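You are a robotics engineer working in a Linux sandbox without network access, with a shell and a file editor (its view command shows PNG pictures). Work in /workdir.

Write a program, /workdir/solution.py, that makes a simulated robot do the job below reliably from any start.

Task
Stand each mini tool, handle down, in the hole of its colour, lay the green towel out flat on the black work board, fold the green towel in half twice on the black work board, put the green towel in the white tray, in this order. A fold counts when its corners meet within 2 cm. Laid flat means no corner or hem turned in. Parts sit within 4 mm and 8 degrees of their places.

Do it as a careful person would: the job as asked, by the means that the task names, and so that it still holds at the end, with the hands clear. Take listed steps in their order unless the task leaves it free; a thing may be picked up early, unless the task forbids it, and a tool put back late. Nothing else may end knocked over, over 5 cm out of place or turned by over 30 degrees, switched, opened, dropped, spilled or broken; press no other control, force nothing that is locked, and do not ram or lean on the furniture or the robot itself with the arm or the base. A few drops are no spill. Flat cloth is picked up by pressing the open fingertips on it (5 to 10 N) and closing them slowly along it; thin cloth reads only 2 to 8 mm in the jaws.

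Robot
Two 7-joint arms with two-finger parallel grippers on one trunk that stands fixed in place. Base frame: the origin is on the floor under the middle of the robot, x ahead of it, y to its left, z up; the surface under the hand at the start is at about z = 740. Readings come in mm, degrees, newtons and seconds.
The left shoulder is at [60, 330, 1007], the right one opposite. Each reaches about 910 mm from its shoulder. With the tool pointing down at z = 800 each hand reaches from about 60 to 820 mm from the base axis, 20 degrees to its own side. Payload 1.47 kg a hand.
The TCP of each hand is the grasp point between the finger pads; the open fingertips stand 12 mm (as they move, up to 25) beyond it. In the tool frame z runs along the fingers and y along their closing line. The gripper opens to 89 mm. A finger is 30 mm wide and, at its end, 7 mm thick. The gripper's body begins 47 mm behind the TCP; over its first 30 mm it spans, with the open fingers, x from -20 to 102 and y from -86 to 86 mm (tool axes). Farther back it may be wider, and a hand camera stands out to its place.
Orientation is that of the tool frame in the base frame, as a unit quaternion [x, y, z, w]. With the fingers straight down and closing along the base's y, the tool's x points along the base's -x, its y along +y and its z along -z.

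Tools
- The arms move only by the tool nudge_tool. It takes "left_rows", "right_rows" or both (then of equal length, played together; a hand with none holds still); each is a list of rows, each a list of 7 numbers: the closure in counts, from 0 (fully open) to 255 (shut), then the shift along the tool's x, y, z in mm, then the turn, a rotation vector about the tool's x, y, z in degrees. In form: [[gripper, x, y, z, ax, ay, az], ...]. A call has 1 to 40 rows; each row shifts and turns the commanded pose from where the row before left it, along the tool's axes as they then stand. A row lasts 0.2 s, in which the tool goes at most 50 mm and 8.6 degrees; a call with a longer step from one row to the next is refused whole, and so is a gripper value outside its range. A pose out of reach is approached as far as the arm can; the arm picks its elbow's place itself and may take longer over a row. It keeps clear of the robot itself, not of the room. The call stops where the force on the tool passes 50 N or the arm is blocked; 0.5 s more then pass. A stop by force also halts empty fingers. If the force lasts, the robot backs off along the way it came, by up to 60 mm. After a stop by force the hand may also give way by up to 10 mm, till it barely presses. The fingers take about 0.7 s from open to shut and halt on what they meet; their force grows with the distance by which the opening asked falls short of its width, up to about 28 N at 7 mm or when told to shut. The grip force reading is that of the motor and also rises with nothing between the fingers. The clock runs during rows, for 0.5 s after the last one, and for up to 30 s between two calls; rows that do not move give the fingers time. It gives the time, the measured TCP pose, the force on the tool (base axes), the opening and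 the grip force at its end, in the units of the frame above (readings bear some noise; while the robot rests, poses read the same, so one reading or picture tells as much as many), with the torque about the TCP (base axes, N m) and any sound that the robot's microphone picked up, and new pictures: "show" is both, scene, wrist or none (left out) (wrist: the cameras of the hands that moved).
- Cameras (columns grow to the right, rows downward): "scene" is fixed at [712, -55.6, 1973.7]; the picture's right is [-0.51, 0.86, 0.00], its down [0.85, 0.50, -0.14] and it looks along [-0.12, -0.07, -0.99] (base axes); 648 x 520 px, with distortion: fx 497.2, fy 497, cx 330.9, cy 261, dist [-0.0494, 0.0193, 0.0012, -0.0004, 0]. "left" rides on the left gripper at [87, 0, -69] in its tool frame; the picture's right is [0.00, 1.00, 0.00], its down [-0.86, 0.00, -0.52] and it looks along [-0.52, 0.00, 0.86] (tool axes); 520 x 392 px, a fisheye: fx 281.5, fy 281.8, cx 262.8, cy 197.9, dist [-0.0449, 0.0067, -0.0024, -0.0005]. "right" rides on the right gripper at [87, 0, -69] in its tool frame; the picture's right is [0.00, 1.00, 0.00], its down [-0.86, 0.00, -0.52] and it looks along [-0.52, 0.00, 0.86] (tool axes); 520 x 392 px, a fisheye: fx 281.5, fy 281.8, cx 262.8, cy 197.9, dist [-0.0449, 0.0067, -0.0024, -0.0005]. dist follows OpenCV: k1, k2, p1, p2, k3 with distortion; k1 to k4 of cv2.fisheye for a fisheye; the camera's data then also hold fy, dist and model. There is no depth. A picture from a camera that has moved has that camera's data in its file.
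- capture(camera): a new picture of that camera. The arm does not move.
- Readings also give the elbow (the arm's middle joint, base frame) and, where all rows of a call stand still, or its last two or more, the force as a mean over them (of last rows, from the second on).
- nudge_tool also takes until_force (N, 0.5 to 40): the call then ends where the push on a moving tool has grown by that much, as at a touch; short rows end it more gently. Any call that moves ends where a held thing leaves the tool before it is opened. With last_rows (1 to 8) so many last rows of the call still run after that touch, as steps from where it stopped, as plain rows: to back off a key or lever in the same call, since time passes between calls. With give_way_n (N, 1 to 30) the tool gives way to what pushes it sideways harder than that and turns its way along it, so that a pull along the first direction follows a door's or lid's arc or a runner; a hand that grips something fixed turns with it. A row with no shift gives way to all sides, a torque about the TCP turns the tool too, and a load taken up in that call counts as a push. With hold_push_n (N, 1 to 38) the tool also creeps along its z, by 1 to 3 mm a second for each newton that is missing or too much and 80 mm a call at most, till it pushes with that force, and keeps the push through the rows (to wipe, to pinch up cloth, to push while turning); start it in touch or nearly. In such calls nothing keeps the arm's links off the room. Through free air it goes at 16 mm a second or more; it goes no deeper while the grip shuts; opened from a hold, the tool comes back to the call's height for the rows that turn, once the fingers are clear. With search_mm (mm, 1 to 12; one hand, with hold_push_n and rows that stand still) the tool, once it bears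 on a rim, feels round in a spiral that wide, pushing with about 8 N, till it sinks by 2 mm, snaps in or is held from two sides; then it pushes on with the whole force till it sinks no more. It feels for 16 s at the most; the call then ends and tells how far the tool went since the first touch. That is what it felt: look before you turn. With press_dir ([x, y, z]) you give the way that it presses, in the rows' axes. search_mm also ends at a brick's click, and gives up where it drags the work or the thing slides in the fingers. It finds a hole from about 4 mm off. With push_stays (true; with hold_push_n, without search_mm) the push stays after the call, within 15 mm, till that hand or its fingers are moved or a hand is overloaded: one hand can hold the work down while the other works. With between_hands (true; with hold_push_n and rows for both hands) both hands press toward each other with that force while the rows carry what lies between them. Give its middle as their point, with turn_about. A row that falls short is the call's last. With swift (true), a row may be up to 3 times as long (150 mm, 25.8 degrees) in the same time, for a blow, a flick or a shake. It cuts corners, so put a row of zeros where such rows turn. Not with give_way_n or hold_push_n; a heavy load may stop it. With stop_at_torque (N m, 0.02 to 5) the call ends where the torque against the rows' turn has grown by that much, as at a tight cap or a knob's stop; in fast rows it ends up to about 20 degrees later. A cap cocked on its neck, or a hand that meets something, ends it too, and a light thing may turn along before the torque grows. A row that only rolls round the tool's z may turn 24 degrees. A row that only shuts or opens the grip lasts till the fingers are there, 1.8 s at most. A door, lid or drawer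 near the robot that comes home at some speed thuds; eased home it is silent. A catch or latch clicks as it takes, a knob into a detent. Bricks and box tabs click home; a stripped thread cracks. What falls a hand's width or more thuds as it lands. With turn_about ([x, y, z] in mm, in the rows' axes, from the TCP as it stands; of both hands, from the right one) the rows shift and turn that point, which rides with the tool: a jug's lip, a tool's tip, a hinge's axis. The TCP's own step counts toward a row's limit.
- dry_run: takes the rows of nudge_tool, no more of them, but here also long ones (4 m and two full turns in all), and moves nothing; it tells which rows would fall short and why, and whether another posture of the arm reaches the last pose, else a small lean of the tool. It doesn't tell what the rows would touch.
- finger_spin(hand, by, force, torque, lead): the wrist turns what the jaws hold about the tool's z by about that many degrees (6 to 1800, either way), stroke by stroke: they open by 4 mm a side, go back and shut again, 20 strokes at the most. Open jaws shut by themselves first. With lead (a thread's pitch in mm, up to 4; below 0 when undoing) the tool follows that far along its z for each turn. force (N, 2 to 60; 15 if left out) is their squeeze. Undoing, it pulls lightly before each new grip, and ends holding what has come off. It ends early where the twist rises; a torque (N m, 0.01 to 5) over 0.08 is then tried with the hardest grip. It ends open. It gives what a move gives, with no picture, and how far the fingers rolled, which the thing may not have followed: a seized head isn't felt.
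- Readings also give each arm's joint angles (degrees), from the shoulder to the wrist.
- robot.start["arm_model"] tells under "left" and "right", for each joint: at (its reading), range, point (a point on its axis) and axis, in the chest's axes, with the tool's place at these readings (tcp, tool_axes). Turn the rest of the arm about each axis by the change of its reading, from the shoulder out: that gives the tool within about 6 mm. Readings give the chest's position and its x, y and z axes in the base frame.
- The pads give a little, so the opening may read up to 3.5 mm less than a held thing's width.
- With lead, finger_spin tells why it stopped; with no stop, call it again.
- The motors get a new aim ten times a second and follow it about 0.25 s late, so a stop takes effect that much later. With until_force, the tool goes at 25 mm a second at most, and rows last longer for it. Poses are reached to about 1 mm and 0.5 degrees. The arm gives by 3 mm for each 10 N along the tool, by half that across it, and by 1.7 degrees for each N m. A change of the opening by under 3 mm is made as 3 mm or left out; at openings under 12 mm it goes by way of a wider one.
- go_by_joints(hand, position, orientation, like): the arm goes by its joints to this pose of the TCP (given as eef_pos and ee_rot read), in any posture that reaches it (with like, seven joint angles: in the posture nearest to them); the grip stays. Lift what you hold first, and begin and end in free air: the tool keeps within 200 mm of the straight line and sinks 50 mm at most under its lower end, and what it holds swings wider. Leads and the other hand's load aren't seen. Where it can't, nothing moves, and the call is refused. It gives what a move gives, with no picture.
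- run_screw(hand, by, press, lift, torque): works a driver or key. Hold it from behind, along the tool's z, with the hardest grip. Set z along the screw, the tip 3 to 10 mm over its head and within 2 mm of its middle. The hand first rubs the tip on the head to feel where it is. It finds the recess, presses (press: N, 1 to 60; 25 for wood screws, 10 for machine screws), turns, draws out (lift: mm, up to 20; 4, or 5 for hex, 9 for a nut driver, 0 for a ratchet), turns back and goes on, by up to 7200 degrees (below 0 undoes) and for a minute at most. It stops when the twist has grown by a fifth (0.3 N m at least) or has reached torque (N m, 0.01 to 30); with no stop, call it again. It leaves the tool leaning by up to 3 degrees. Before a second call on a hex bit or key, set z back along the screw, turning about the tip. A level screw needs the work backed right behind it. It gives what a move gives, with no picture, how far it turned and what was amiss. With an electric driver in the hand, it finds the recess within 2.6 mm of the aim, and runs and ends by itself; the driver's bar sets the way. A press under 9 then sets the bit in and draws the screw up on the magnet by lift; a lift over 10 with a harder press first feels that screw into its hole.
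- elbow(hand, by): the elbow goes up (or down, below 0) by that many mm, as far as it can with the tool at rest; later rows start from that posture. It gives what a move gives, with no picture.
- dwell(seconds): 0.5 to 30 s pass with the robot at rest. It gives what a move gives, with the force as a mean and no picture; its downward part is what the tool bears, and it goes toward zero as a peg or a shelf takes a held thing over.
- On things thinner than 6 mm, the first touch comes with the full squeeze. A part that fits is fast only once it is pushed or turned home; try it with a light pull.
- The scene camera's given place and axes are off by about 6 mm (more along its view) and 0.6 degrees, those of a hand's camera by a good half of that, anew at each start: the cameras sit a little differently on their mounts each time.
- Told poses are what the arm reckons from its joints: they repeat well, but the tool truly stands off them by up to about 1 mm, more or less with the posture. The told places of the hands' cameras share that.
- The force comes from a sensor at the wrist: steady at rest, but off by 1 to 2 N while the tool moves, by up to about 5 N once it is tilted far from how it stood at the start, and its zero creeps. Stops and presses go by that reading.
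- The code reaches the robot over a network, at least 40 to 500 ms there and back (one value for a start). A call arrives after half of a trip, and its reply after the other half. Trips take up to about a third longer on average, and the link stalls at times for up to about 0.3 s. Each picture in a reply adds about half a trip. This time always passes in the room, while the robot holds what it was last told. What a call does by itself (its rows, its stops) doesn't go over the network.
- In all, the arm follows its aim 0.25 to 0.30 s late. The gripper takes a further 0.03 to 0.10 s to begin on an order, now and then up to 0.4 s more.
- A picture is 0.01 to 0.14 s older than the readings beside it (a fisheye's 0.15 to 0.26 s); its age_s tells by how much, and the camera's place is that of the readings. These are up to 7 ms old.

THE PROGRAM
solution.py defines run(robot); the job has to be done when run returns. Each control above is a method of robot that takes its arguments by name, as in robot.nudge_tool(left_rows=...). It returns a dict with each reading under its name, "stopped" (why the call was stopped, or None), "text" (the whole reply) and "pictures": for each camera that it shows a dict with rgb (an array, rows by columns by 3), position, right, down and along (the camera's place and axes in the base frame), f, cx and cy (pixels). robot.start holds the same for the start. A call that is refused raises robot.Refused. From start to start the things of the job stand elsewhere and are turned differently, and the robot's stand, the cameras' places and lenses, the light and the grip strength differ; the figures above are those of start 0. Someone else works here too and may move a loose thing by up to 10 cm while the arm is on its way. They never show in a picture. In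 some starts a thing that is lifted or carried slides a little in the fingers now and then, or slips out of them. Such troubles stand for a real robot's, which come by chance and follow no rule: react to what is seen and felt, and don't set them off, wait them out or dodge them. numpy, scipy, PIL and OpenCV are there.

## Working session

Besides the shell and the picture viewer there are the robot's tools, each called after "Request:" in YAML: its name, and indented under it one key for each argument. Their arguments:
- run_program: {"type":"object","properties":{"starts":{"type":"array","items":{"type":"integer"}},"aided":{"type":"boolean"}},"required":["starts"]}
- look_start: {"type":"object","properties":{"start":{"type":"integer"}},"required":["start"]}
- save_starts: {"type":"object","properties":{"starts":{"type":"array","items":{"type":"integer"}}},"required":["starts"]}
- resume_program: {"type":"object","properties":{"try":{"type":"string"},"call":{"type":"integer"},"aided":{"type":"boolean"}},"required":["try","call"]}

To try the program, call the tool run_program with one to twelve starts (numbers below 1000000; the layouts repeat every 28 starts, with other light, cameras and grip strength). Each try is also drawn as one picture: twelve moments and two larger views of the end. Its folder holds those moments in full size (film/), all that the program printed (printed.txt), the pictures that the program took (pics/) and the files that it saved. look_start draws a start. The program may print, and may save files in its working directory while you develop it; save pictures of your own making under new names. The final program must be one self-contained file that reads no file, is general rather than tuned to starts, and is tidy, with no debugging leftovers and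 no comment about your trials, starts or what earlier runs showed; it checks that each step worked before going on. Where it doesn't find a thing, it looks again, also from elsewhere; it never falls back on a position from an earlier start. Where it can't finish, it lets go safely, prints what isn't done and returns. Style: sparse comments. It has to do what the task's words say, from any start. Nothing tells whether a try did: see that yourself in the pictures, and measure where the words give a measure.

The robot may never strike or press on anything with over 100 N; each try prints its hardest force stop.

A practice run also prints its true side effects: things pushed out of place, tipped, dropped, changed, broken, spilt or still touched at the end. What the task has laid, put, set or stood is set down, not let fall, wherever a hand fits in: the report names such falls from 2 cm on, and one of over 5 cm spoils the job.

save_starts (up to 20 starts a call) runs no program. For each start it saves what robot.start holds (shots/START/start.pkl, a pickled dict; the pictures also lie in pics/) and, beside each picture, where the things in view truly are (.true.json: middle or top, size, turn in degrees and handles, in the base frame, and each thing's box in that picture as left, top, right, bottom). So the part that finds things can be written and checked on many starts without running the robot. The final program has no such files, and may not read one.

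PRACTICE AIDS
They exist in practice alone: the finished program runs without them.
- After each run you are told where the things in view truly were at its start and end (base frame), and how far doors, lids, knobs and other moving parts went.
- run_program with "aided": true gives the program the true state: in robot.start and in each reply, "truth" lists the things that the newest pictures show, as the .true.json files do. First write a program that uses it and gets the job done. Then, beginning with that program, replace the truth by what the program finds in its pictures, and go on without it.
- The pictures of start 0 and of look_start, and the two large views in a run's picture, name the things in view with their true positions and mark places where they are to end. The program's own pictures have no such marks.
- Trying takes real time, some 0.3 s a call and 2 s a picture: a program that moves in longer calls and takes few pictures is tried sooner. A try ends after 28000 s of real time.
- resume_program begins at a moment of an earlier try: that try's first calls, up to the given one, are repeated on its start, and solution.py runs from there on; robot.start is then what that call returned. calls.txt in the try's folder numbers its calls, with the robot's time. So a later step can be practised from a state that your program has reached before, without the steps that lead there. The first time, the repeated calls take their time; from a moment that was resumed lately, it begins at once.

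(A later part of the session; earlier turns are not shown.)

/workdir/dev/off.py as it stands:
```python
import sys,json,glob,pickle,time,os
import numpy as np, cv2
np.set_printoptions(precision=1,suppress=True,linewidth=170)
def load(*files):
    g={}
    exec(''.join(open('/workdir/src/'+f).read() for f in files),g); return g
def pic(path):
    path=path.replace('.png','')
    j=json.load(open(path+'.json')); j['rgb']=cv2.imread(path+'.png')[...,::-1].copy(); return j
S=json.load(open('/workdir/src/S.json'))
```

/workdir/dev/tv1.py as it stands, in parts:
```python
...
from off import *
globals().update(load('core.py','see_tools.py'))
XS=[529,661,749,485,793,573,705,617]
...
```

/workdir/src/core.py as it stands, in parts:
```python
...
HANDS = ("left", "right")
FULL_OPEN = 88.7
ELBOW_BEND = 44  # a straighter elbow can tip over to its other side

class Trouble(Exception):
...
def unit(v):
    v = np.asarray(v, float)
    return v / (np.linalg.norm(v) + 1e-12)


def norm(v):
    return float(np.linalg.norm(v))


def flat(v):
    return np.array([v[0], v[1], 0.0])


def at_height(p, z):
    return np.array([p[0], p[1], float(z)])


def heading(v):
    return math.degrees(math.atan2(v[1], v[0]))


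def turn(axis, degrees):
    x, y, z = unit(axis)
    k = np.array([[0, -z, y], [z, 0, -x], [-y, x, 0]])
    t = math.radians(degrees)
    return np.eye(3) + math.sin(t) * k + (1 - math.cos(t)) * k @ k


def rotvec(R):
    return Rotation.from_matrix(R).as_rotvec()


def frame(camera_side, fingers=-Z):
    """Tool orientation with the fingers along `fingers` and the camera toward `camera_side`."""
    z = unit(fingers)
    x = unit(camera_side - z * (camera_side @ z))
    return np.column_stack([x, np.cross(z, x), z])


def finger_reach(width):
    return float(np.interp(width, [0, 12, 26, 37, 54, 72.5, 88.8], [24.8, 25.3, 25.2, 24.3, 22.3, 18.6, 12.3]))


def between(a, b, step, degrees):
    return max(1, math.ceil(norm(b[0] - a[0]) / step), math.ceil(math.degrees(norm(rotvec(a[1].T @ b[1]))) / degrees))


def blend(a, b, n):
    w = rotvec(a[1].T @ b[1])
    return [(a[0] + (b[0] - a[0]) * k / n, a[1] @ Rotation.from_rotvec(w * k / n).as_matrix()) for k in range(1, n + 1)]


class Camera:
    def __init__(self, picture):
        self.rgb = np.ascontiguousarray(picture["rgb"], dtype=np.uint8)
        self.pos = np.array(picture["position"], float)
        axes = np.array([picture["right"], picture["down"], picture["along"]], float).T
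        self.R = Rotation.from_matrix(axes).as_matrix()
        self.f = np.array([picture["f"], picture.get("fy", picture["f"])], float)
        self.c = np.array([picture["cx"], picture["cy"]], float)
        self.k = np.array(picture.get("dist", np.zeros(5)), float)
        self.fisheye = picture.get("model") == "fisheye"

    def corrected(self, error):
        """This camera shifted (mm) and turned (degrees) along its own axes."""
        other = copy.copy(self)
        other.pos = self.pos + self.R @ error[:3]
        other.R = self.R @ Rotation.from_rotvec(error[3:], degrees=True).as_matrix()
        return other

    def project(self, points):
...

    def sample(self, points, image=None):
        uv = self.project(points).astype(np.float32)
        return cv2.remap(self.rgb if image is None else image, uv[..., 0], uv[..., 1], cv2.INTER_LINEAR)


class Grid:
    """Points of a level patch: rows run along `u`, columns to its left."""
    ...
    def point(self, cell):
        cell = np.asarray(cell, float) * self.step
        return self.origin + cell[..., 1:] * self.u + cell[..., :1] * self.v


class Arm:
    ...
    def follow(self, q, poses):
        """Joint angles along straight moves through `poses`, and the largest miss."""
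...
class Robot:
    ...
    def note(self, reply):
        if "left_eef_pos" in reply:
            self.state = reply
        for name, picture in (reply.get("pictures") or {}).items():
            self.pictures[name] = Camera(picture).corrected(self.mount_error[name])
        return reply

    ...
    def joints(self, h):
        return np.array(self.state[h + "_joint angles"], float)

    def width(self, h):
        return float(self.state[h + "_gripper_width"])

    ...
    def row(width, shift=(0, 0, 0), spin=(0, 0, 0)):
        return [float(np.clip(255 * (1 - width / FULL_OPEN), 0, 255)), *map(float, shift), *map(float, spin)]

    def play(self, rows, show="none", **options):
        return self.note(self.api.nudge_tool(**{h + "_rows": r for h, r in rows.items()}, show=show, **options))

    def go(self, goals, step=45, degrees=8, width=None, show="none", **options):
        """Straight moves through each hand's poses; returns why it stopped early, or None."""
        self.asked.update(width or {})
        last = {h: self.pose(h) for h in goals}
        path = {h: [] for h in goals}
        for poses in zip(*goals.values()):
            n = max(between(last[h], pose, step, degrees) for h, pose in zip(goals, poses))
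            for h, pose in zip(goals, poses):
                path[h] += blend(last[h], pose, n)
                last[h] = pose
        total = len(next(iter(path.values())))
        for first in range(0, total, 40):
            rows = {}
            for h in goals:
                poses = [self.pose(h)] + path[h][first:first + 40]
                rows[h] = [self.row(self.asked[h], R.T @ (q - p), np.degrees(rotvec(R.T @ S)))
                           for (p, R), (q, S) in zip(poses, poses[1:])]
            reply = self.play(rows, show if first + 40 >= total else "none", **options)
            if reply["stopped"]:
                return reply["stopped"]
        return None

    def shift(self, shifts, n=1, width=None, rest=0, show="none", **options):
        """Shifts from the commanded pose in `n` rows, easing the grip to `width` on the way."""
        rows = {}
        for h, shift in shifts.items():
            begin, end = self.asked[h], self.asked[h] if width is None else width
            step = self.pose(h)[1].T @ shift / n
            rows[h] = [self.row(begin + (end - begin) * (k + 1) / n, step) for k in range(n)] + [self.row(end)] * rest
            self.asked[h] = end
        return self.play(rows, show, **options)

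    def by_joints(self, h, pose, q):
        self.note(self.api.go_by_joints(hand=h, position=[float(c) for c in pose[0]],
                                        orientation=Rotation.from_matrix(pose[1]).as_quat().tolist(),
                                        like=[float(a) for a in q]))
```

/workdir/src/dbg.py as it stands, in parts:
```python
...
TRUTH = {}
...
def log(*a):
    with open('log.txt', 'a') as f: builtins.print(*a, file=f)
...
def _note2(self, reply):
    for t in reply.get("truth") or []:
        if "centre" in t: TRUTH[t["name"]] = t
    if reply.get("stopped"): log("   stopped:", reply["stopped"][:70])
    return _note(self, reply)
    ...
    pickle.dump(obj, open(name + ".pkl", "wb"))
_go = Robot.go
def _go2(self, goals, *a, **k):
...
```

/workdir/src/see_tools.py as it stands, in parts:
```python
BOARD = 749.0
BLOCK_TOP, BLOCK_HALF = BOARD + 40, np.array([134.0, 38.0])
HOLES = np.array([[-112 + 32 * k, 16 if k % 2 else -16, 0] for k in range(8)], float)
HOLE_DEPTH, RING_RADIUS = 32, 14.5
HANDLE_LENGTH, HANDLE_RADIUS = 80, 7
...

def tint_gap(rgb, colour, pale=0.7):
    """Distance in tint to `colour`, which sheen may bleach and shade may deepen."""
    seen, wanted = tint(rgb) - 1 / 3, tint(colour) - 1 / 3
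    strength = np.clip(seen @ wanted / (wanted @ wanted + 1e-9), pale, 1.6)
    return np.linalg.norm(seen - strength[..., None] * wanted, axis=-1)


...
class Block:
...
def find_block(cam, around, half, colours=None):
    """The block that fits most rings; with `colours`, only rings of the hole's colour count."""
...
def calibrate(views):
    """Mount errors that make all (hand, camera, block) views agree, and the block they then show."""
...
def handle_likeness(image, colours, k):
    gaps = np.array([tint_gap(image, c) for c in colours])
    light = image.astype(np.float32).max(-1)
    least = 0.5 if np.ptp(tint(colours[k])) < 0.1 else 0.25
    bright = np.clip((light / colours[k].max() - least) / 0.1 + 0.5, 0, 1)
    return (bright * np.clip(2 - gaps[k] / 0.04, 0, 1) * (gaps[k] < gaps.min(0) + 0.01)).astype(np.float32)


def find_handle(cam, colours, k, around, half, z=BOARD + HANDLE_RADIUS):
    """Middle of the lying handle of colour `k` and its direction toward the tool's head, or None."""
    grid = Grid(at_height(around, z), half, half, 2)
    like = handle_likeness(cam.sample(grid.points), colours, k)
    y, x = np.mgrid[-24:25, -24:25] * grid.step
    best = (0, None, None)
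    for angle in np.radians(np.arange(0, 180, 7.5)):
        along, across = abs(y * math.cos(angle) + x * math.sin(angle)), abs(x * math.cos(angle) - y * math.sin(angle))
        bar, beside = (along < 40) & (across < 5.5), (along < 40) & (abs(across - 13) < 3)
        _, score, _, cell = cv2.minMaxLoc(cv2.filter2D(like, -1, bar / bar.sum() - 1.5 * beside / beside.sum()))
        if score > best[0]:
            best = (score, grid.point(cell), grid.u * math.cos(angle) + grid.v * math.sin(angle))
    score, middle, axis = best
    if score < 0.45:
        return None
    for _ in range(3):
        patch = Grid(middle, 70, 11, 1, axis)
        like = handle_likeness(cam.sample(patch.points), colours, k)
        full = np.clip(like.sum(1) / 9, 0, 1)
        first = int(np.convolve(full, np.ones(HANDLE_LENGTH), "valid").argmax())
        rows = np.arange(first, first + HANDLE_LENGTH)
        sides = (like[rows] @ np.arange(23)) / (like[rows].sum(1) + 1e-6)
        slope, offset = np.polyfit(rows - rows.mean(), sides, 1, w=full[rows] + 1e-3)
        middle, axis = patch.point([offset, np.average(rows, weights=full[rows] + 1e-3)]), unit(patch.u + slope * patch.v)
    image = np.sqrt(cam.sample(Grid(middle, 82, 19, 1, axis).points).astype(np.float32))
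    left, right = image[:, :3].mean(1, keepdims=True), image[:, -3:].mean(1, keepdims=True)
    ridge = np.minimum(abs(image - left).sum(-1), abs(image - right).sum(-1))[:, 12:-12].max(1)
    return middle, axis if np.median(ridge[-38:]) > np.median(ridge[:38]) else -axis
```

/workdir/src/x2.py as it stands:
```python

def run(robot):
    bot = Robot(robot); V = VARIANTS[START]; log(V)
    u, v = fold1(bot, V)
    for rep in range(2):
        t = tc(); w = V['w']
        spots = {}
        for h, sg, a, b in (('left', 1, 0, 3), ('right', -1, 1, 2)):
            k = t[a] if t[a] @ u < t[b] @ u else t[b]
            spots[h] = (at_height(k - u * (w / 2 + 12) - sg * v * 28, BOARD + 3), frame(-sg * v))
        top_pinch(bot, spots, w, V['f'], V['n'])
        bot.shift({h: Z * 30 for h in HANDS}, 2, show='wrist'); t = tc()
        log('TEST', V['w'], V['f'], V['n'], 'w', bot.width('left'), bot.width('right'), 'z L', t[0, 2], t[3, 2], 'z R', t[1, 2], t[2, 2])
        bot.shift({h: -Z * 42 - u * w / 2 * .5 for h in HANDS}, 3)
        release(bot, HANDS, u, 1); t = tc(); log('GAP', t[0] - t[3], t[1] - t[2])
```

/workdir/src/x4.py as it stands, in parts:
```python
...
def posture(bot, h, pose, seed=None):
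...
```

```bash
cd /workdir/src; python3 - <<'EOF'
s=open('core.py').read()
s=s.replace('''ELBOW_BEND = 44''','''CAMERA, CAMERA_TILT = np.array([87.0, 0, -69]), 31
ELBOW_BEND = 44''')
s=s.replace('''    def __init__(self, picture):
        self.rgb''','''    def __init__(self, picture, opening=None):
        self.opening = opening
        self.rgb''')
s=s.replace('''    def sample(self, points, image=None):''','''    def sees(self, points):
        """Whether the points fall in the picture and clear of the camera's own gripper."""
        uv = self.project(points)
        inside = ((uv > 2) & (uv < np.array(self.rgb.shape[1::-1]) - 3)).all(-1)
        if self.opening is None:
            return inside
        across, down = np.moveaxis((uv - self.c) / self.f, -1, 0)
        gap = (abs(across) < self.opening / 290 - 0.03) & (down < 0.5)
        return inside & (np.hypot(across, down) < 0.95) & (gap | (down < (0.15 if self.opening > 80 else 0.08)))

    def sample(self, points, image=None):''')
s=s.replace("            self.pictures[name] = Camera(picture).corrected(self.mount_error[name])",
"""            cam = Camera(picture, self.width(name) if name in HANDS else None)
            self.pictures[name] = cam.corrected(self.mount_error[name])""")
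a=s.index('    def go(self'); b=s.index('    def shift(self')
s=s[:a]+'''    def go(self, goals, step=45, degrees=8, width=None, look=False, **options):
        """Straight moves through each hand's poses; returns why it stopped early, or None."""
        self.asked.update(width or {})
        last = {h: self.pose(h) for h in goals}
        path = {h: [] for h in goals}
        for poses in zip(*goals.values()):
            n = max(between(last[h], pose, step, degrees) for h, pose in zip(goals, poses))
            for h, pose in zip(goals, poses):
                path[h] += blend(last[h], pose, n)
                last[h] = pose
        if look:
            path = {h: poses + poses[-1:] * 3 for h, poses in path.items()}
        total = len(next(iter(path.values())))
        for first in range(0, total, 40):
            rows = {}
            for h in goals:
                poses = [self.pose(h)] + path[h][first:first + 40]
                rows[h] = [self.row(self.asked[h], R.T @ (q - p), np.degrees(rotvec(R.T @ S)))
                           for (p, R), (q, S) in zip(poses, poses[1:])]
            reply = self.play(rows, "wrist" if look and first + 40 >= total else "none", **options)
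            if reply["stopped"]:
                return reply["stopped"]
            if any(norm(self.pose(h)[0] - path[h][:first + 40][-1][0]) > 12 for h in goals):
                return "fell short"
        return None

    def move(self, goals, **options):
        why = self.go(goals, **options)
        if why:
            raise Trouble("a move ended early: " + why)

'''+s[b:]
a=s.index('    def by_joints(self')
s=s[:a]+'''    def posture(self, h, pose, seed=UPRIGHT):
        """Joint angles near `seed` that reach the pose, or None."""
        arm, found = self.arms[h], []
        for roll in (-120, 0, 120) if len(seed) < 7 else ():
            trace, miss = arm.follow([*seed, roll], [pose])
            if miss < 1:
                found.append(trace[-1])
        return min(found, key=lambda q: abs(q[2] - seed[2]) + abs(q[4] - seed[4]) + abs(q[6]), default=None)

    def fly(self, h, pose, seed=UPRIGHT, width=None):
        """Goes to a pose high above the work, by the joints if a straight move would end in a poor posture."""
        q = self.posture(h, pose, seed)
        if q is None:
            raise Trouble("a pose is out of reach")
        trace, miss = self.arms[h].follow(self.joints(h), [pose])
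        if miss > 1 or abs(trace[-1] - q).max() > 35:
            p, R = self.pose(h)
            if p[2] < CRUISE:
                self.go({h: [(at_height(p, CRUISE), R)]})
            self.note(self.api.go_by_joints(hand=h, position=[float(c) for c in pose[0]], like=[float(a) for a in q],
                                            orientation=Rotation.from_matrix(pose[1]).as_quat().tolist()))
        self.move({h: [pose]}, width=width and {h: width}, look=True)
        return self.pictures[h]

    def viewpoint(self, h, target, height, side, above_centre=15):
        """A pose that shows `target` from as nearly overhead as the arm allows, the camera toward `side`."""
        back = unit(flat(self.arms[h].shoulder - target))
        for distance in range(0, 500, 30):
            eye = target + Z * height + back * distance
            R = frame(side, target - eye) @ turn(Y, CAMERA_TILT - above_centre)
            if self.posture(h, (eye - R @ CAMERA - back * 15, R)) is not None:
                return eye - R @ CAMERA, R
        raise Trouble("a place is out of sight")
'''
s=s.replace("for roll in (-120, 0, 120) if len(seed) < 7 else ():","for roll in (-120, 0, 120):")
s=s.replace("ELBOW_BEND = 44","UPRIGHT = (0, 10, 0, 90, 0, 80)\nCRUISE = 990\nELBOW_BEND = 44")
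open('core.py','w').write(s)

s=open('see_tools.py').read()
s=s.replace("gaps = np.array([tint_gap(image, c) for c in colours])","gaps = np.array([tint_gap(image, c, 0.95) for c in colours])")
s=s.replace("def tint_gap(rgb, colour, pale=0.7):","def tint_gap(rgb, colour, pale):")
a=s.index('def find_handle')
s=s[:a]+'''def find_handle(cam, colours, k, around, half, z=BOARD + HANDLE_RADIUS):
    """Middle of the lying handle of colour `k` and its direction toward the tool's head, or None."""
    grid = Grid(at_height(around, z), half, half, 2)
    like, seen = handle_likeness(cam.sample(grid.points), colours, k), cam.sees(grid.points)
    like, unknown = like * seen, np.maximum(like, ~seen)
    y, x = np.mgrid[-25:26, -25:26] * grid.step
    best = (0, None, None)
    for angle in np.radians(np.arange(0, 180, 7.5)):
        along, across = abs(y * math.cos(angle) + x * math.sin(angle)), abs(x * math.cos(angle) - y * math.sin(angle))
        bar, beside = (along < 40) & (across < 5.5), (along < 40) & (abs(across - 13) < 3)
        beyond = (abs(along - 47) < 3) & (across < 5.5)
        scores = (cv2.filter2D(like, -1, bar / bar.sum() - 0.4 * beyond / beyond.sum())
                  - cv2.filter2D(unknown, -1, 1.5 * beside / beside.sum()))
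        _, score, _, cell = cv2.minMaxLoc(scores)
        if score > best[0]:
            best = (score, grid.point(cell), grid.u * math.cos(angle) + grid.v * math.sin(angle))
    score, middle, axis = best
    if score < 0.45:
        return None
    for _ in range(3):
        patch = Grid(middle, 70, 11, 1, axis)
        like = handle_likeness(cam.sample(patch.points), colours, k)
        full = np.clip(like.sum(1) / 12, 1e-3, 1)
        first = int(np.convolve(full, np.ones(HANDLE_LENGTH + 6), "valid").argmax())
        rows = np.arange(first, first + HANDLE_LENGTH + 6)
        sides = (like[rows] @ np.arange(23)) / (like[rows].sum(1) + 1e-6)
        centre = np.average(rows, weights=full[rows])
        slope, offset = np.polyfit(rows - centre, sides, 1, w=full[rows])
        middle, axis = patch.point([offset, centre]), unit(patch.u + slope * patch.v)
    if full[rows].sum() < 0.75 * HANDLE_LENGTH:
        return None
    points = Grid(middle, 66, 19, 1, axis).points
    image = np.sqrt(cam.sample(points).astype(np.float32))
    left, right = image[:, :3].mean(1, keepdims=True), image[:, -3:].mean(1, keepdims=True)
    neck = (np.minimum(abs(image - left).sum(-1), abs(image - right).sum(-1)) * cam.sees(points))[:, 13:-13].max(1)
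    return middle, axis if np.median(neck[-21:]) > np.median(neck[:21]) else -axis
'''
open('see_tools.py','w').write(s)
EOF
cat > tools.py <<'EOF'


GRIP_AT = 62  # from the handle's end
TOOL_OPENING = 30


def park(bot, h):
    side = 1 if h == "left" else -1
    p, R = bot.pose(h)
    if p[2] < 940:
        bot.go({h: [(at_height(p, 950), R)]})
    bot.fly(h, (np.array([400.0, 380 * side, 1020]), frame(-Y * side)), width=FULL_OPEN)


class Tools:
    """Stands the tools in the block with the left hand."""

    def __init__(self, bot):
        self.bot, self.block, self.colours = bot, None, None
        self.lying, self.standing, self.drift = {}, set(), np.zeros(3)

    def view(self, target, height, side=-Y, hand="left"):
        return self.bot.fly(hand, self.bot.viewpoint(hand, target, height, side), width=FULL_OPEN)

    def survey(self):
        """Finds the block and its colours, and sets both hand cameras right by its rings."""
        bot = self.bot
        for x, y in ((600, 100), (600, 280), (600, -100), (480, 100), (720, 100)):
            block = find_block(self.view(np.array([x, y, BOARD]), 380), [x, y], 330)
            if block:
                break
        else:
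            raise Trouble("the tool block is not in sight")
        views, centre = [], block.centre
        cam = self.view(centre + Y * 45, 270)
        block = find_block(cam, centre, 260)
        if not block or len(block.rings) < 8:
            raise Trouble("not all holes are in sight")
        self.colours = np.array([block.rings[k][1] for k in range(8)])
        overview = cam

        def add(hand, cam):
            seen = find_block(cam, block.centre, 260, self.colours)
            if seen and norm(seen.centre - block.centre) > 18:
                raise Trouble("the block has been moved")
            if seen:
                views.append((hand, cam, seen))

        add("left", cam)
        add("left", self.view(block.centre, 230, -X))
        add("left", bot.fly("left", (block.centre + [-30, 150, 130], frame(Z, [0.2, -1, -0.25]))))
        park(bot, "left")
        for side in (Y, -X):
            add("right", self.view(block.centre - Y * 40, 260, side, "right"))
        park(bot, "right")
        bot.mount_error.update(calibrate(views)[0])
        self.block = calibrate(views)[1]
        overview = overview.corrected(bot.mount_error["left"])
        self.lying = {k: find_handle(overview, self.colours, k, self.block.centre + Y * 100, 280) for k in range(8)}

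    def track_block(self, cam):
        """Follows the block if it has been moved; False if the picture doesn't show it."""
        seen = find_block(cam, self.block.centre, 260, self.colours)
        if seen and max(norm(ring - self.block.holes[k]) for k, (ring, _) in seen.rings.items()) > 4:
            self.block, self.drift = seen, np.zeros(3)
        return seen is not None

    def search(self, k):
        for dx, dy, side in ((0, 110, -Y), (-120, 200, -Y), (0, -90, -Y), (130, 150, -X), (-180, 0, -X), (0, 0, X)):
            target = at_height(self.block.centre + [dx, dy, 0], BOARD)
            cam = self.view(target, 340, side)
            self.track_block(cam)
            found = find_handle(cam, self.colours, k, target, 340)
            if found:
                return found
        raise Trouble("a tool is not in sight")

    def grasp_pose(self, middle, axis):
        """Fingertips down beside the handle, leaning about it as little as the reach allows."""
        spot = middle + axis * (GRIP_AT - HANDLE_LENGTH / 2)
        outward = np.sign(np.cross(axis, -Z) @ (spot - self.bot.arms["left"].shoulder))
        for lean in range(0, 26, 2):
            R = turn(axis, lean * outward) @ frame(axis, axis * -0.05 - Z)
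            lowest = (TOOL_OPENING / 2 + 5) * math.sin(math.radians(lean)) + 0.8
            p = spot - R[:, 2] * (finger_reach(TOOL_OPENING) + (HANDLE_RADIUS - lowest) / R[2, 2])
            if self.bot.posture("left", (p + Z * 80, R)) is not None:
                return p, R
        raise Trouble("a tool is out of reach")

    def hover(self, pose):
        """Brings the hand over a lying tool, clear of those that stand, and looks."""
        bot, (p, R) = self.bot, pose
        goal = (p + Z * 80 - flat(R[:, 0]) * 22, R)
        trace, miss = bot.arms["left"].follow(bot.joints("left"), [goal])
        beside = [self.side() @ (point - self.block.centre) > 62 for point in
                  (goal[0], goal[0] + R @ CAMERA, bot.pose("left")[0])]
        if miss > 1 or abs(trace[-1] - bot.posture("left", goal)).max() > 50 or not all(beside):
            here, S = bot.pose("left")
            if here[2] < 940:
                bot.go({"left": [(at_height(here, 950), S)]})
            high = at_height(goal[0], CRUISE)
            while bot.posture("left", (high, R)) is None and high[0] > 300:
                high = high - X * 25
            bot.fly("left", (high, R))
            bot.move({"left": [(at_height(goal[0], 900), R)]})
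        bot.move({"left": [goal]}, width={"left": TOOL_OPENING}, look=True)
        return bot.pictures["left"]

    def side(self):
        """Across the block, toward the left arm's side."""
        across = self.block.R[:, 1]
        return across * np.sign(across @ (self.bot.arms["left"].shoulder - self.block.centre + Y * 600))

    def pick(self, k):
        """Grips tool `k`; returns its handle's end and its axis in the hand's frame, and the grasp pose."""
        bot = self.bot
        for _ in range(4):
            expected = self.lying[k] or self.search(k)
            cam = self.hover(self.grasp_pose(*expected))
            self.lying[k] = found = find_handle(cam, self.colours, k, expected[0], 150)
            if found and norm(found[0] - expected[0]) < 15 and abs(found[1] @ expected[1]) > 0.96:
                break
        else:
            raise Trouble("a tool can't be made out")
        middle, axis = found[0], found[1] * np.sign(found[1] @ expected[1])
        p, R = self.grasp_pose(middle, axis)
        bot.move({"left": [(p + Z * 50, R), (p + Z * 20, R)]}, step=30)
        down = R.T @ -Z
        rows = [bot.row(TOOL_OPENING, down * step) for step in (5, 5, 4, 2, *[1.2] * 7, -0.7)]
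        bot.play({"left": rows + [bot.row(14), bot.row(0), bot.row(0)]}, until_force=2.5, last_rows=4)
        bot.asked["left"] = 0
        q, S = bot.pose("left")
        if not 12 < bot.width("left") < 17 or abs(q[2] - p[2]) > 6:
            self.let_go()
            raise Trouble("the grasp missed")
        grip = Z * (middle[2] - q[2]) / S[2, 2]
        along = unit(S.T @ axis * [1, 0, 1])
        return grip - along * ((q + S @ grip - middle) @ axis + HANDLE_LENGTH / 2), along, (q, S)

    def let_go(self):
        self.bot.shift({"left": Z}, 2, width=TOOL_OPENING, rest=2)
        self.bot.shift({"left": Z * 70}, 3)

    def upright(self, k, end, along, height, back=0):
        """The pose that holds the tool upright, its end `height` over its hole."""
        toward = turn(Z, 10) @ -self.side()
        R = frame(Z, toward) @ np.array([along, Y, np.cross(along, Y)])
        return self.block.holes[k] + self.drift + Z * height + self.side() * back - R @ end, R

    def stand(self, k):
        bot = self.bot
        end, along, (p, R) = self.pick(k)
        self.lying[k] = None
        sight = self.upright(k, end, along, 40, 110)
        bot.move({"left": [(p + Z * 25, R), (at_height(p, sight[0][2]), blend((p, R), sight, 2)[0][1]), sight]},
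                 step=35, look=True)
        self.track_block(bot.pictures["left"])
        bot.move({"left": [self.upright(k, end, along, 35, 10), self.upright(k, end, along, 12)]}, step=30)

        def tip():
            q, S = bot.pose("left")
            return q + S @ end

        bot.shift({"left": -Z * (12 + HOLE_DEPTH + 6)}, 20, until_force=4)
        if BLOCK_TOP - tip()[2] < HOLE_DEPTH - 6:
            bot.play({"left": [bot.row(0)] * 3}, hold_push_n=6, search_mm=8,
                     press_dir=[float(c) for c in bot.pose("left")[1].T @ -Z])
            if BLOCK_TOP - tip()[2] < HOLE_DEPTH / 2:
                bot.move({"left": [self.upright(k, end, along, 40), sight, (p + Z * 60, R), (p + Z * 12, R)]}, step=30)
                bot.shift({"left": -Z * 13}, 7, until_force=3)
                self.let_go()
                raise Trouble("a tool didn't go into its hole")
            self.drift = flat(tip() - self.block.holes[k]) * 0.7
        bot.shift({"left": Z}, 2, width=26, rest=2)
        q, S = bot.pose("left")
        away = -flat(S[:, 2])
        bot.move({"left": [(q + away * 45 + Z * 3, S), (q + away * 105 + Z * 45, S)]}, step=28, look=True)
        if not self.stands(bot.pictures["left"], k):
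            raise Trouble("a tool isn't in its hole")
        self.standing.add(k)

    def stands(self, cam, k):
        points = self.block.holes[k] + Z * np.arange(12.0, 44, 2)[:, None, None] + np.arange(-2.0, 3)[:, None] * cam.R[:, 0]
        colour = np.median(cam.sample(points).reshape(-1, 3), axis=0)
        gaps = [float(tint_gap(colour, c, 0.7)) for c in self.colours]
        return gaps[k] < min(0.08, min(gaps) + 0.02)

    def run(self):
        attempt(self.survey, 3)
        for k in sorted(range(8), key=lambda k: (round(self.side() @ self.block.R @ HOLES[k]), -self.block.holes[k][0])):
            attempt(lambda: self.stand(k), 4)
        park(self.bot, "left")


def attempt(step, times):
    for left in reversed(range(times)):
        try:
            return step()
        except Trouble as trouble:
            if not left:
                raise
            print("Trying again:", trouble)
EOF
python3 - <<'EOF'
s=open('dbg.py').read()
s=s[:s.index('_go = Robot.go')]
s=s.replace('''    if reply.get("stopped"): log("   stopped:", reply["stopped"][:70])''','''    if reply.get("stopped") and 'changed by as' not in reply["stopped"]: log("   stopped:", reply["stopped"][:90])
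    for l in reply.get("text", "").split("\\n"):
        if any(w in l for w in ("out of reach", "sound", "heard", "clear of", "thud")): log("   TEXT t", reply.get("t"), l[:170])''')
s+='''
def print(*a): log('PRINT', *a)
def wrap(cls, name, after=None, before=None):
    f = getattr(cls, name)
    def g(self, *a, **k):
        if before: before(self, *a, **k)
        r = f(self, *a, **k)
        if after: after(self, r, *a, **k)
        return r
    setattr(cls, name, g)
T0 = time.time()
'''
open('dbg.py','w').write(s)
EOF
cat > dbg_tools.py <<'EOF'

NAMES = ['mini ' + n for n in 'dibber spade tamper trowel pick rake lifter brush'.split()]
def tt(k):
    t = TRUTH.get(NAMES[k]); return (np.array(t['centre']), t['tilt'], t['yaw']) if t else None
wrap(Tools, 'survey', lambda s, r: log('survey t', s.bot.state['t'], s.block.centre, '%.2f' % heading(s.block.R[:, 0]), 'true', TRUTH.get('tool block', {}).get('centre'), TRUTH.get('tool block', {}).get('yaw'), 'err', s.bot.mount_error['left'], s.bot.mount_error['right'], 'missing', [k for k in range(8) if not s.lying[k]]))
def _pk(s, r, k): s.held = r; log(' pick', k, 'end', r[0], 'w', s.bot.width('left'), 'q', s.bot.joints('left').round(), 'true', tt(k))
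wrap(Tools, 'pick', _pk)
def _tb(s, r, cam):
    b = find_block(cam, s.block.centre, 260, s.colours); msg = ''
    if TRUTH and getattr(s, 'held', None) and s.bot.width('left') < 20:
        p, R = s.bot.pose('left'); t = min((TRUTH[n] for n in NAMES if n in TRUTH), key=lambda t: norm(t['centre'] - p))
        msg = 'inhand err %s tilt %s' % (np.array(t['centre']) - (p + R @ (s.held[0] + s.held[1] * t['size'][2] / 2)), t['tilt'])
    log('   track', None if b is None else ((b.centre - s.block.centre)[:2], len(b.rings)), msg)
wrap(Tools, 'track_block', _tb)
wrap(Tools, 'stand', lambda s, r, k: log('   stood', k, 'drift', s.drift[:2], 't', s.bot.state['t'], tt(k), 'real', int(time.time() - T0)))
EOF
cat > x5.py <<'EOF'

def run(robot):
    bot = Robot(robot)
    Tools(bot).run()
EOF
python3 - <<'EOF'
import sys; sys.path.insert(0,'/workdir/dev')
from off import *
g=load('core.py','see_tools.py','tools.py'); globals().update(g)
S0=pickle.load(open('/workdir/shots/12/start.pkl','rb'))
class A: start=S0
bot=Robot(A); T=Tools(bot)
for s in (-100,0,100):
    B=np.array([640,93+s,789.]); T.block=Block(B,np.eye(3),{}); t=time.time()
    for h,tg,H,side in [('left',np.array([600,100,749.]),380,-Y),('left',B+Y*45,270,-Y),('left',B,230,-X),('right',B-Y*40,260,Y),('right',B-Y*40,260,-X)]:
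        p=bot.viewpoint(h,tg,H,side); print(s,h,p[0].round(),p[1][:,2].round(2).tolist(),bot.posture(h,p).round())
    print(' obl',bot.posture('left',(B + [-30, 150, 130], frame(Z, [0.2, -1, -0.25]))))
    for x in (793,749,705,485):
        p,R=T.grasp_pose(np.array([x,260+s,756.]),-Y); print('  ',x,p,R[:,2].round(2).tolist(),end='')
    print('\n  %.1fs'%(time.time()-t))
EOF
```

```text
-100 left [ 600.  165. 1039.] [0.0, -0.28, -0.96] [  7.  14.   4.  90.  15.  74. -83.]
-100 left [640. 103. 969.] [0.0, -0.28, -0.96] [ 12.  27.   6.  83.  14.  66. -78.]
-100 left [652.  26. 955.] [0.04, -0.19, -0.98] [  13.   36.   16.   73.   -0.   66. -154.]
-100 right [ 640. -112.  959.] [0.0, 0.28, -0.96] [ 11.  26.   5.  85.  14.  65. -80.]
-100 right [647. -76. 982.] [0.02, 0.15, -0.99] [  11.   31.   15.   74.   -0.   71. -157.]
 obl [  -7.8   26.6    5.5  113.5   85.7   72.3 -138.5]
   793 [788.3 136.9 778.3] [0.21, 0.05, -0.98]   749 [747.6 137.  776. ] [0.07, 0.05, -1.0]   705 [705.  137.1 774.6] [0.0, 0.05, -1.0]   485 [485.  137.1 774.6] [0.0, 0.05, -1.0]
  1.3s
0 left [ 600.  165. 1039.] [0.0, -0.28, -0.96] [  7.  14.   4.  90.  15.  74. -83.]
0 left [640. 203. 969.] [0.0, -0.28, -0.96] [  5.  22.   2.  89.  16.  68. -89.]
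0 left [668. 109. 947.] [-0.04, -0.1, -0.99] [  10.   39.   13.   66.   -2.   76. -160.]
0 right [640. -12. 959.] [0.0, 0.28, -0.96] [ 19.  34.   8.  74.  11.  66. -69.]
0 right [632.   2. 989.] [0.08, 0.25, -0.97] [  15.   31.   17.   77.    2.   63. -152.]
 obl [ -15.9   29.     0.7  109.5   77.7   82.1 -138.1]
   793 [790.  236.9 777.2] [0.14, 0.05, -0.99]   749 [749.  237.1 774.6] [0.0, 0.05, -1.0]   705 [705.  237.1 774.6] [0.0, 0.05, -1.0]   485 [485.  237.1 774.6] [0.0, 0.05, -1.0]
  1.0s
100 left [ 600.  165. 1039.] [0.0, -0.28, -0.96] [  7.  14.   4.  90.  15.  74. -83.]
100 left [640. 303. 969.] [0.0, -0.28, -0.96] [ -2.  22.  -1.  89.  17.  71. -99.]
100 left [666. 203. 947.] [-0.03, -0.06, -1.0] [   3.   32.   11.   76.   -2.   73. -167.]
100 right [625.  76. 955.] [0.08, 0.35, -0.93] [ 16.  37.  23.  76.   1.  54. -59.]
100 right [619.  77. 994.] [0.11, 0.34, -0.93] [  19.   33.   19.   76.    3.   56. -147.]
 obl [ -26.9   34.6    0.7  100.2   69.5   90.3 -136.7]
   793 [790.8 337.  776.6] [0.1, 0.05, -0.99]   749 [749.  337.1 774.6] [0.0, 0.05, -1.0]   705 [705.  337.1 774.6] [0.0, 0.05, -1.0]   485 [485.  337.1 774.6] [0.0, 0.05, -1.0]
  1.2s
```

```bash
cd /workdir; sed -i 's/self.view(block.centre, 230, -X)/self.view(block.centre, 230, X)/; s/for side in (Y, -X):/for side in (Y, X):/; s/(130, 150, -X), (-180, 0, -X)/(130, 150, X), (-180, 0, X)/; s/(0, 0, X)):/(0, 0, Y)):/' src/tools.py; python3 - <<'EOF'
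import sys; sys.path.insert(0,'/workdir/dev')
from off import *
for st in range(28):
    s=S[str(st)]; T={}
    for f in glob.glob(f'shots/{st}/**/*.true.json',recursive=True):
        t=json.load(open(f)); L=t if isinstance(t,list) else [v for v in t.values() if isinstance(v,list)][0]
        T.update({x['name']:x for x in L})
    c=np.array(T['green towel']['own_corners'])[:,:2]; u=c[3]+c[2]-c[0]-c[1]; u/=np.linalg.norm(u); v=np.array([-u[1],u[0]]); m=c.mean(0); P=m+v*124
    print(st,'s',s,'m',(m-[0,s]).round(),'yaw',round(np.degrees(np.arctan2(u[1],u[0]))),'minx',c[:,0].min(),'P',(P-[0,s]).round(),'reach',round(np.linalg.norm(P-[60,330])),'ymin',c[:,1].min()-s,'ymax',c[:,1].max()-s, T.get('tool block',{}).get('centre',[0,0,769])[2]-769 or '')
EOF
```

```text
0 s 0 m [ 657. -111.] yaw 7 minx 427.0 P [641.  12.] reach 662 ymin -287.0 ymax 65.0 
1 s 0 m [ 720. -174.] yaw -2 minx 506.0 P [724. -51.] reach 765 ymin -331.0 ymax -18.0 
2 s 0 m [ 694. -158.] yaw 6 minx 466.0 P [681. -34.] reach 720 ymin -329.0 ymax 14.0 
3 s -50 m [ 647. -130.] yaw 13 minx 407.0 P [619.  -9.] reach 682 ymin -323.0 ymax 63.0 
4 s 0 m [ 624. -121.] yaw 4 minx 402.0 P [615.   3.] reach 644 ymin -285.0 ymax 44.0 
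5 s 100 m [ 636. -109.] yaw 2 minx 419.0 P [631.  15.] reach 610 ymin -267.0 ymax 50.0 
6 s 0 m [ 664. -172.] yaw -3 minx 447.0 P [671. -48.] reach 719 ymin -333.0 ymax -11.0 
7 s 0 m [ 629. -100.] yaw 15 minx 386.0 P [597.  19.] reach 620 ymin -299.0 ymax 96.0 1.0
8 s 0 m [ 676. -108.] yaw -6 minx 452.0 P [688.  15.] reach 703 ymin -279.0 ymax 63.0 1.0
9 s 0 m [ 666. -120.] yaw 18 minx 418.0 P [627.  -2.] reach 657 ymin -328.0 ymax 88.0 1.0
10 s 0 m [ 658. -118.] yaw 2 minx 440.0 P [654.   6.] reach 676 ymin -275.0 ymax 40.0 
11 s 0 m [ 676. -176.] yaw -5 minx 453.0 P [687. -53.] reach 734 ymin -345.0 ymax -7.0 
12 s -100 m [ 721. -151.] yaw -8 minx 492.0 P [738. -28.] reach 818 ymin -329.0 ymax 27.0 
13 s 0 m [ 649. -157.] yaw 6 minx 422.0 P [636. -34.] reach 681 ymin -328.0 ymax 14.0 
14 s -100 m [ 638. -116.] yaw 14 minx 398.0 P [608.   5.] reach 694 ymin -311.0 ymax 78.0 1.0
15 s -50 m [ 701. -139.] yaw -2 minx 486.0 P [706. -15.] reach 757 ymin -298.0 ymax 19.0 
16 s -100 m [ 659. -117.] yaw 4 minx 437.0 P [651.   7.] reach 727 ymin -280.0 ymax 46.0 
17 s 0 m [ 626. -110.] yaw -1 minx 414.0 P [628.  13.] reach 651 ymin -265.0 ymax 43.0 
18 s 0 m [ 698. -128.] yaw -2 minx 484.0 P [702.  -4.] reach 724 ymin -284.0 ymax 29.0 
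19 s -50 m [ 638. -161.] yaw -2 minx 424.0 P [641. -37.] reach 715 ymin -317.0 ymax -5.0 
20 s 0 m [ 645. -154.] yaw 3 minx 425.0 P [639. -30.] reach 681 ymin -315.0 ymax 7.0 
21 s 0 m [ 618. -152.] yaw 8 minx 387.0 P [600. -29.] reach 649 ymin -330.0 ymax 27.0 
22 s 0 m [ 651. -136.] yaw 17 minx 405.0 P [615. -17.] reach 654 ymin -341.0 ymax 69.0 
23 s 0 m [ 633. -133.] yaw -8 minx 405.0 P [651. -10.] reach 682 ymin -312.0 ymax 46.0 
24 s 50 m [ 608. -156.] yaw 18 minx 360.0 P [569. -38.] reach 600 ymin -358.0 ymax 51.0 
25 s 50 m [ 610. -132.] yaw -1 minx 399.0 P [611.  -9.] reach 622 ymin -285.0 ymax 20.0 
26 s -100 m [ 654. -112.] yaw -4 minx 434.0 P [664.  11.] reach 735 ymin -278.0 ymax 54.0 
27 s 50 m [ 637. -113.] yaw 14 minx 397.0 P [607.   7.] reach 612 ymin -308.0 ymax 81.0 1.0
```

```bash
cd /workdir; grep -n -i -E "slide|press" dev/e*.py dev/t*.py src/x1.py src/x2.py src/xc.py | cut -c1-220 | head -20; ls runs | tr '\n' ' '
```

```text
dev/e7.py:38:    b.grip({h:counts(w)},n=5,hold_push_n=7); b.show(h,'pressed')
dev/tab2.py:2:np.set_printoptions(precision=0,suppress=True,linewidth=200)
src/xc.py:66:    sh(bot, ' pressed', list(spots))
003_start1 004_start20 005_start20 006_start20 007_start20 008_start20 009_start13 009_start20 010_start1 010_start11 010_start12 010_start13 010_start15 010_start16 010_start2 010_start20 011_start11 011_start123 011_start151 011_start179 011_start207 011_start235 011_start263 011_start291 011_start319 011_start39 011_start67 011_start95 012_start11 012_start13 012_start18 012_start25 012_start39 012_start6 013_start11 013_start13 013_start18 013_start25 013_start34 013_start39 013_start46 013_start6 014_start39 015_start33 015_start40 015_start42 
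```

```bash
cd /workdir/src; cat > see_towel.py <<'EOF'


TOWEL = np.array([423.0, 300.0])
TRAY_HALF, TRAY_RIM, TRAY_FLOOR = np.array([140.0, 110.0]), BOARD + 30, BOARD + 4


def green(rgb):
    """Over 1 on green cloth, passing 1 at its edge."""
    r, g, b = np.moveaxis(cv2.GaussianBlur(rgb.astype(np.float32), (0, 0), 0.8), -1, 0)
    over_red, over_blue = (g - r) / (g + r + 10), (g - b) / (g + b + 10)
    hue = (over_red + 0.6 * over_blue > 0.085) & (over_red > -0.005) & (over_blue > 0.05)
    chroma = np.where(hue, g - 0.62 * r - 0.38 * b, 0)
    return chroma / (0.45 * cv2.dilate(chroma, np.ones((5, 5), np.uint8)) + 1)


class Outline:
    """A towel's edge. `u` runs away from the robot; corners: near left, near right, far right, far left."""

    def __init__(self, points, area, whole):
        self.points, self.area, self.whole = points, area, whole
        angle = cv2.minAreaRect(points[:, :2].astype(np.float32))[2]
        u = turn(Z, (angle + 45) % 90 - 45) @ X
        v = np.cross(Z, u)
        c = self.corners = np.array([points[np.argmax(points @ d)] for d in (v - u, -u - v, u - v, u + v)])
        self.u = unit(c[2] + c[3] - c[0] - c[1] + np.cross(c[0] + c[3] - c[1] - c[2], Z))
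        self.v = np.cross(Z, self.u)
        self.centre = c.mean(0)
        self.lengths = np.array([(c[3] - c[0]) @ self.u, (c[2] - c[1]) @ self.u])
        self.widths = np.array([(c[0] - c[1]) @ self.v, (c[3] - c[2]) @ self.v])

    def edge(self, start, direction, half=25):
        """Where the line from `start` leaves the cloth."""
        offsets = self.points - start
        along = offsets[(abs(offsets @ np.cross(Z, direction)) < half) & (offsets @ direction > 0)] @ direction
        if not len(along):
            raise Trouble("the towel's edge is not in sight")
        return start + direction * np.median(along)


def find_towel(cam, around, half=420, z=BOARD + 2):
    grid = Grid(at_height(around, z), half, half, 1)
    seen = cam.sees(grid.points)
    mask = ((cam.sample(grid.points, green(cam.rgb)) > 1) & seen).astype(np.uint8)
    count, labels, stats, _ = cv2.connectedComponentsWithStats(cv2.morphologyEx(mask, cv2.MORPH_OPEN, np.ones((9, 9))))
    if count < 2 or stats[1:, 4].max() < 4000:
        return None
    mask &= cv2.dilate((labels == 1 + stats[1:, 4].argmax()).astype(np.uint8), np.ones((13, 13)))
    cells = max(cv2.findContours(mask, cv2.RETR_EXTERNAL, cv2.CHAIN_APPROX_NONE)[0], key=cv2.contourArea)
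    free = cv2.erode(seen.astype(np.uint8), np.ones((5, 5)), borderValue=0)[cells[:, 0, 1], cells[:, 0, 0]]
    return Outline(grid.point(cells[:, 0]), cv2.contourArea(cells), free.mean() > 0.99)


def find_board_edge(cam, y):
    """The x at which the light table gives way to the dark board."""
    grid = Grid([480, y, BOARD], 130, 330, 2)
    light = np.log(cam.sample(grid.points).astype(np.float32).min(-1) + 10)
    drop = cv2.GaussianBlur(light[:-3] - light[3:], (1, 3), 0) * cam.sees(grid.points)[3:]
    profile = np.percentile(cv2.dilate(drop, np.ones((3, 1))), 70, axis=1)
    if profile.max() < 0.4:
        return None
    return float(grid.point([0, np.mean(np.nonzero(profile > 0.8 * profile.max())) + 1.5])[0])


def find_tray(cam, around, half=330):
    """The tray's middle and the direction of its long side, or None."""
    best = (0, None, None)
    for angle in range(-42, 43, 3):
        grid = Grid(at_height(around, TRAY_RIM), half, half, 2, turn(Z, angle) @ X)
        light = np.log(cam.sample(grid.points).astype(np.float32).min(-1) + 10)
        seen = cam.sees(grid.points)
        a, b = (TRAY_HALF / grid.step).astype(int)
        sides = []
        for axis, offset, length in ((0, a, b), (1, b, a)):
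            rise = np.clip(np.roll(light, -2, axis) - np.roll(light, 2, axis), -0.6, 0.6)
            rise = cv2.blur(rise * seen, (2 * length - 15, 1) if axis == 0 else (1, 2 * length - 15))
            sides += [np.roll(rise, offset, axis), -np.roll(rise, -offset, axis)]
        _, score, _, cell = cv2.minMaxLoc(cv2.GaussianBlur(np.mean(sides, axis=0), (0, 0), 1))
        if score > best[0]:
            best = (score, grid.point(cell), grid.u)
    return best[1:] if best[0] > 0.27 else None
EOF
cat > ../dev/tv2.py <<'EOF'
import sys; sys.path.insert(0,'/workdir/dev')
from off import *
globals().update(load('core.py','see_tools.py','see_towel.py'))
for d in sorted(glob.glob('/workdir/runs/01[23]_*')):
    st=int(d.split('start')[1]); s=S[str(st%28)]
    Rr=sorted(glob.glob(d+'/pics/*right.png'))[1:]
    cam=Camera(pic(Rr[0]),88.7); t=time.time(); o=find_towel(cam,[660,-140]); tr=find_tray(cam,[620,-400+s]); tr2=find_tray(Camera(pic(Rr[-1]),36),[620,-400+s])
    print(d[-11:],o.lengths,o.widths,round(o.area/423/300,3),o.whole,'edge',find_board_edge(cam,-140+s),'tray',tr and (tr[0][:2]-[625,-460+s],round(heading(tr[1]))),tr2 and (tr2[0][:2]-[625,-460+s],round(heading(tr2[1]))),'%.1fs'%(time.time()-t))
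EOF
python3 ../dev/tv2.py
```

```text
012_start11 [416.7 413.7] [294.  294.2] 0.969 True edge 446.000000000034 tray None None 1.6s
012_start13 [409.3 413.7] [293.4 289.9] 0.961 True edge 441.000000000039 tray None None 1.4s
012_start18 [411.3 411.2] [294.1 292.1] 0.956 True edge 446.000000000034 tray None None 1.4s
012_start25 [405.  406.1] [283. 292.] 0.938 True edge 417.000000000063 tray None None 1.4s
012_start39 [420.8 421.8] [298.1 298. ] 0.995 True edge 444.000000000036 tray None None 1.6s
/012_start6 [418.6 419.4] [300.3 296.2] 0.99 True edge 446.000000000034 tray None None 1.4s
013_start11 [416.6 414.7] [293.9 294.1] 0.968 True edge 446.000000000034 tray None None 1.4s
013_start13 [410.4 413.6] [293.4 291.8] 0.962 True edge 441.000000000039 tray None None 1.6s
013_start18 [412.4 410.2] [294.1 290.2] 0.956 True edge 446.000000000034 tray None None 1.7s
013_start25 [404.  406.1] [285. 295.] 0.943 True edge 417.000000000063 tray None None 1.6s
013_start34 [418.7 416.6] [299.3 297.4] 0.989 True edge 444.000000000036 tray None None 1.7s
013_start39 [420.8 421.6] [299. 297.] 0.996 True edge 444.000000000036 tray None None 1.7s
013_start46 [415.2 414.2] [294.1 295.1] 0.968 True edge 452.00000000002797 tray None None 1.7s
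/013_start6 [417.5 419.5] [298.3 297.2] 0.987 True edge 446.000000000034 tray None None 1.7s
```

```bash
cd /workdir; python3 - <<'EOF'
import sys; sys.path.insert(0,'/workdir/dev')
from off import *
globals().update(load('core.py','see_tools.py','see_towel.py'))
import ast
ims=[]
for d in ['013_start25','013_start13','013_start6']:
    d='/workdir/runs/'+d; st=int(d.split('start')[1]); s=S[str(st%28)]
    Rr=sorted(glob.glob(d+'/pics/*right.png'))[1:]
    cam=Camera(pic(Rr[0]),88.7); o=find_towel(cam,[660,-140])
    T=np.array(ast.literal_eval([l for l in open(d+'/log.txt') if l.startswith('flat')][0].split('true ')[1]),float)
    im=cam.rgb[...,::-1].copy(); im=cv2.resize(im,None,fx=1,fy=1)
    for p in cam.project(o.points): im[int(round(p[1])),int(round(p[0]))]=(0,0,255)
    for p in cam.project(T): cv2.circle(im,(int(round(p[0])),int(round(p[1]))),2,(255,255,0),-1)
    ims.append(im); print(cam.pos,cam.f,(o.corners-T)[:,:2].round().tolist())
    ims.append(Camera(pic(Rr[-1])).rgb[...,::-1])
cv2.imwrite('tmp/s.png',np.vstack([np.hstack(ims[0::2]),np.hstack(ims[1::2])]))
EOF
```

```text
[ 620.   -72.4 1170.4] [281.5 281.8] [[16.0, -11.0], [14.0, 4.0], [-2.0, -1.0], [-2.0, -6.0]]
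[ 620.3 -159.  1170.3] [281.5 281.8] [[1.0, -6.0], [-4.0, 0.0], [-13.0, 2.0], [-11.0, -6.0]]
[ 620.5 -169.5 1169.7] [281.5 281.8] [[2.0, -3.0], [2.0, -1.0], [-1.0, 1.0], [-3.0, -2.0]]
```

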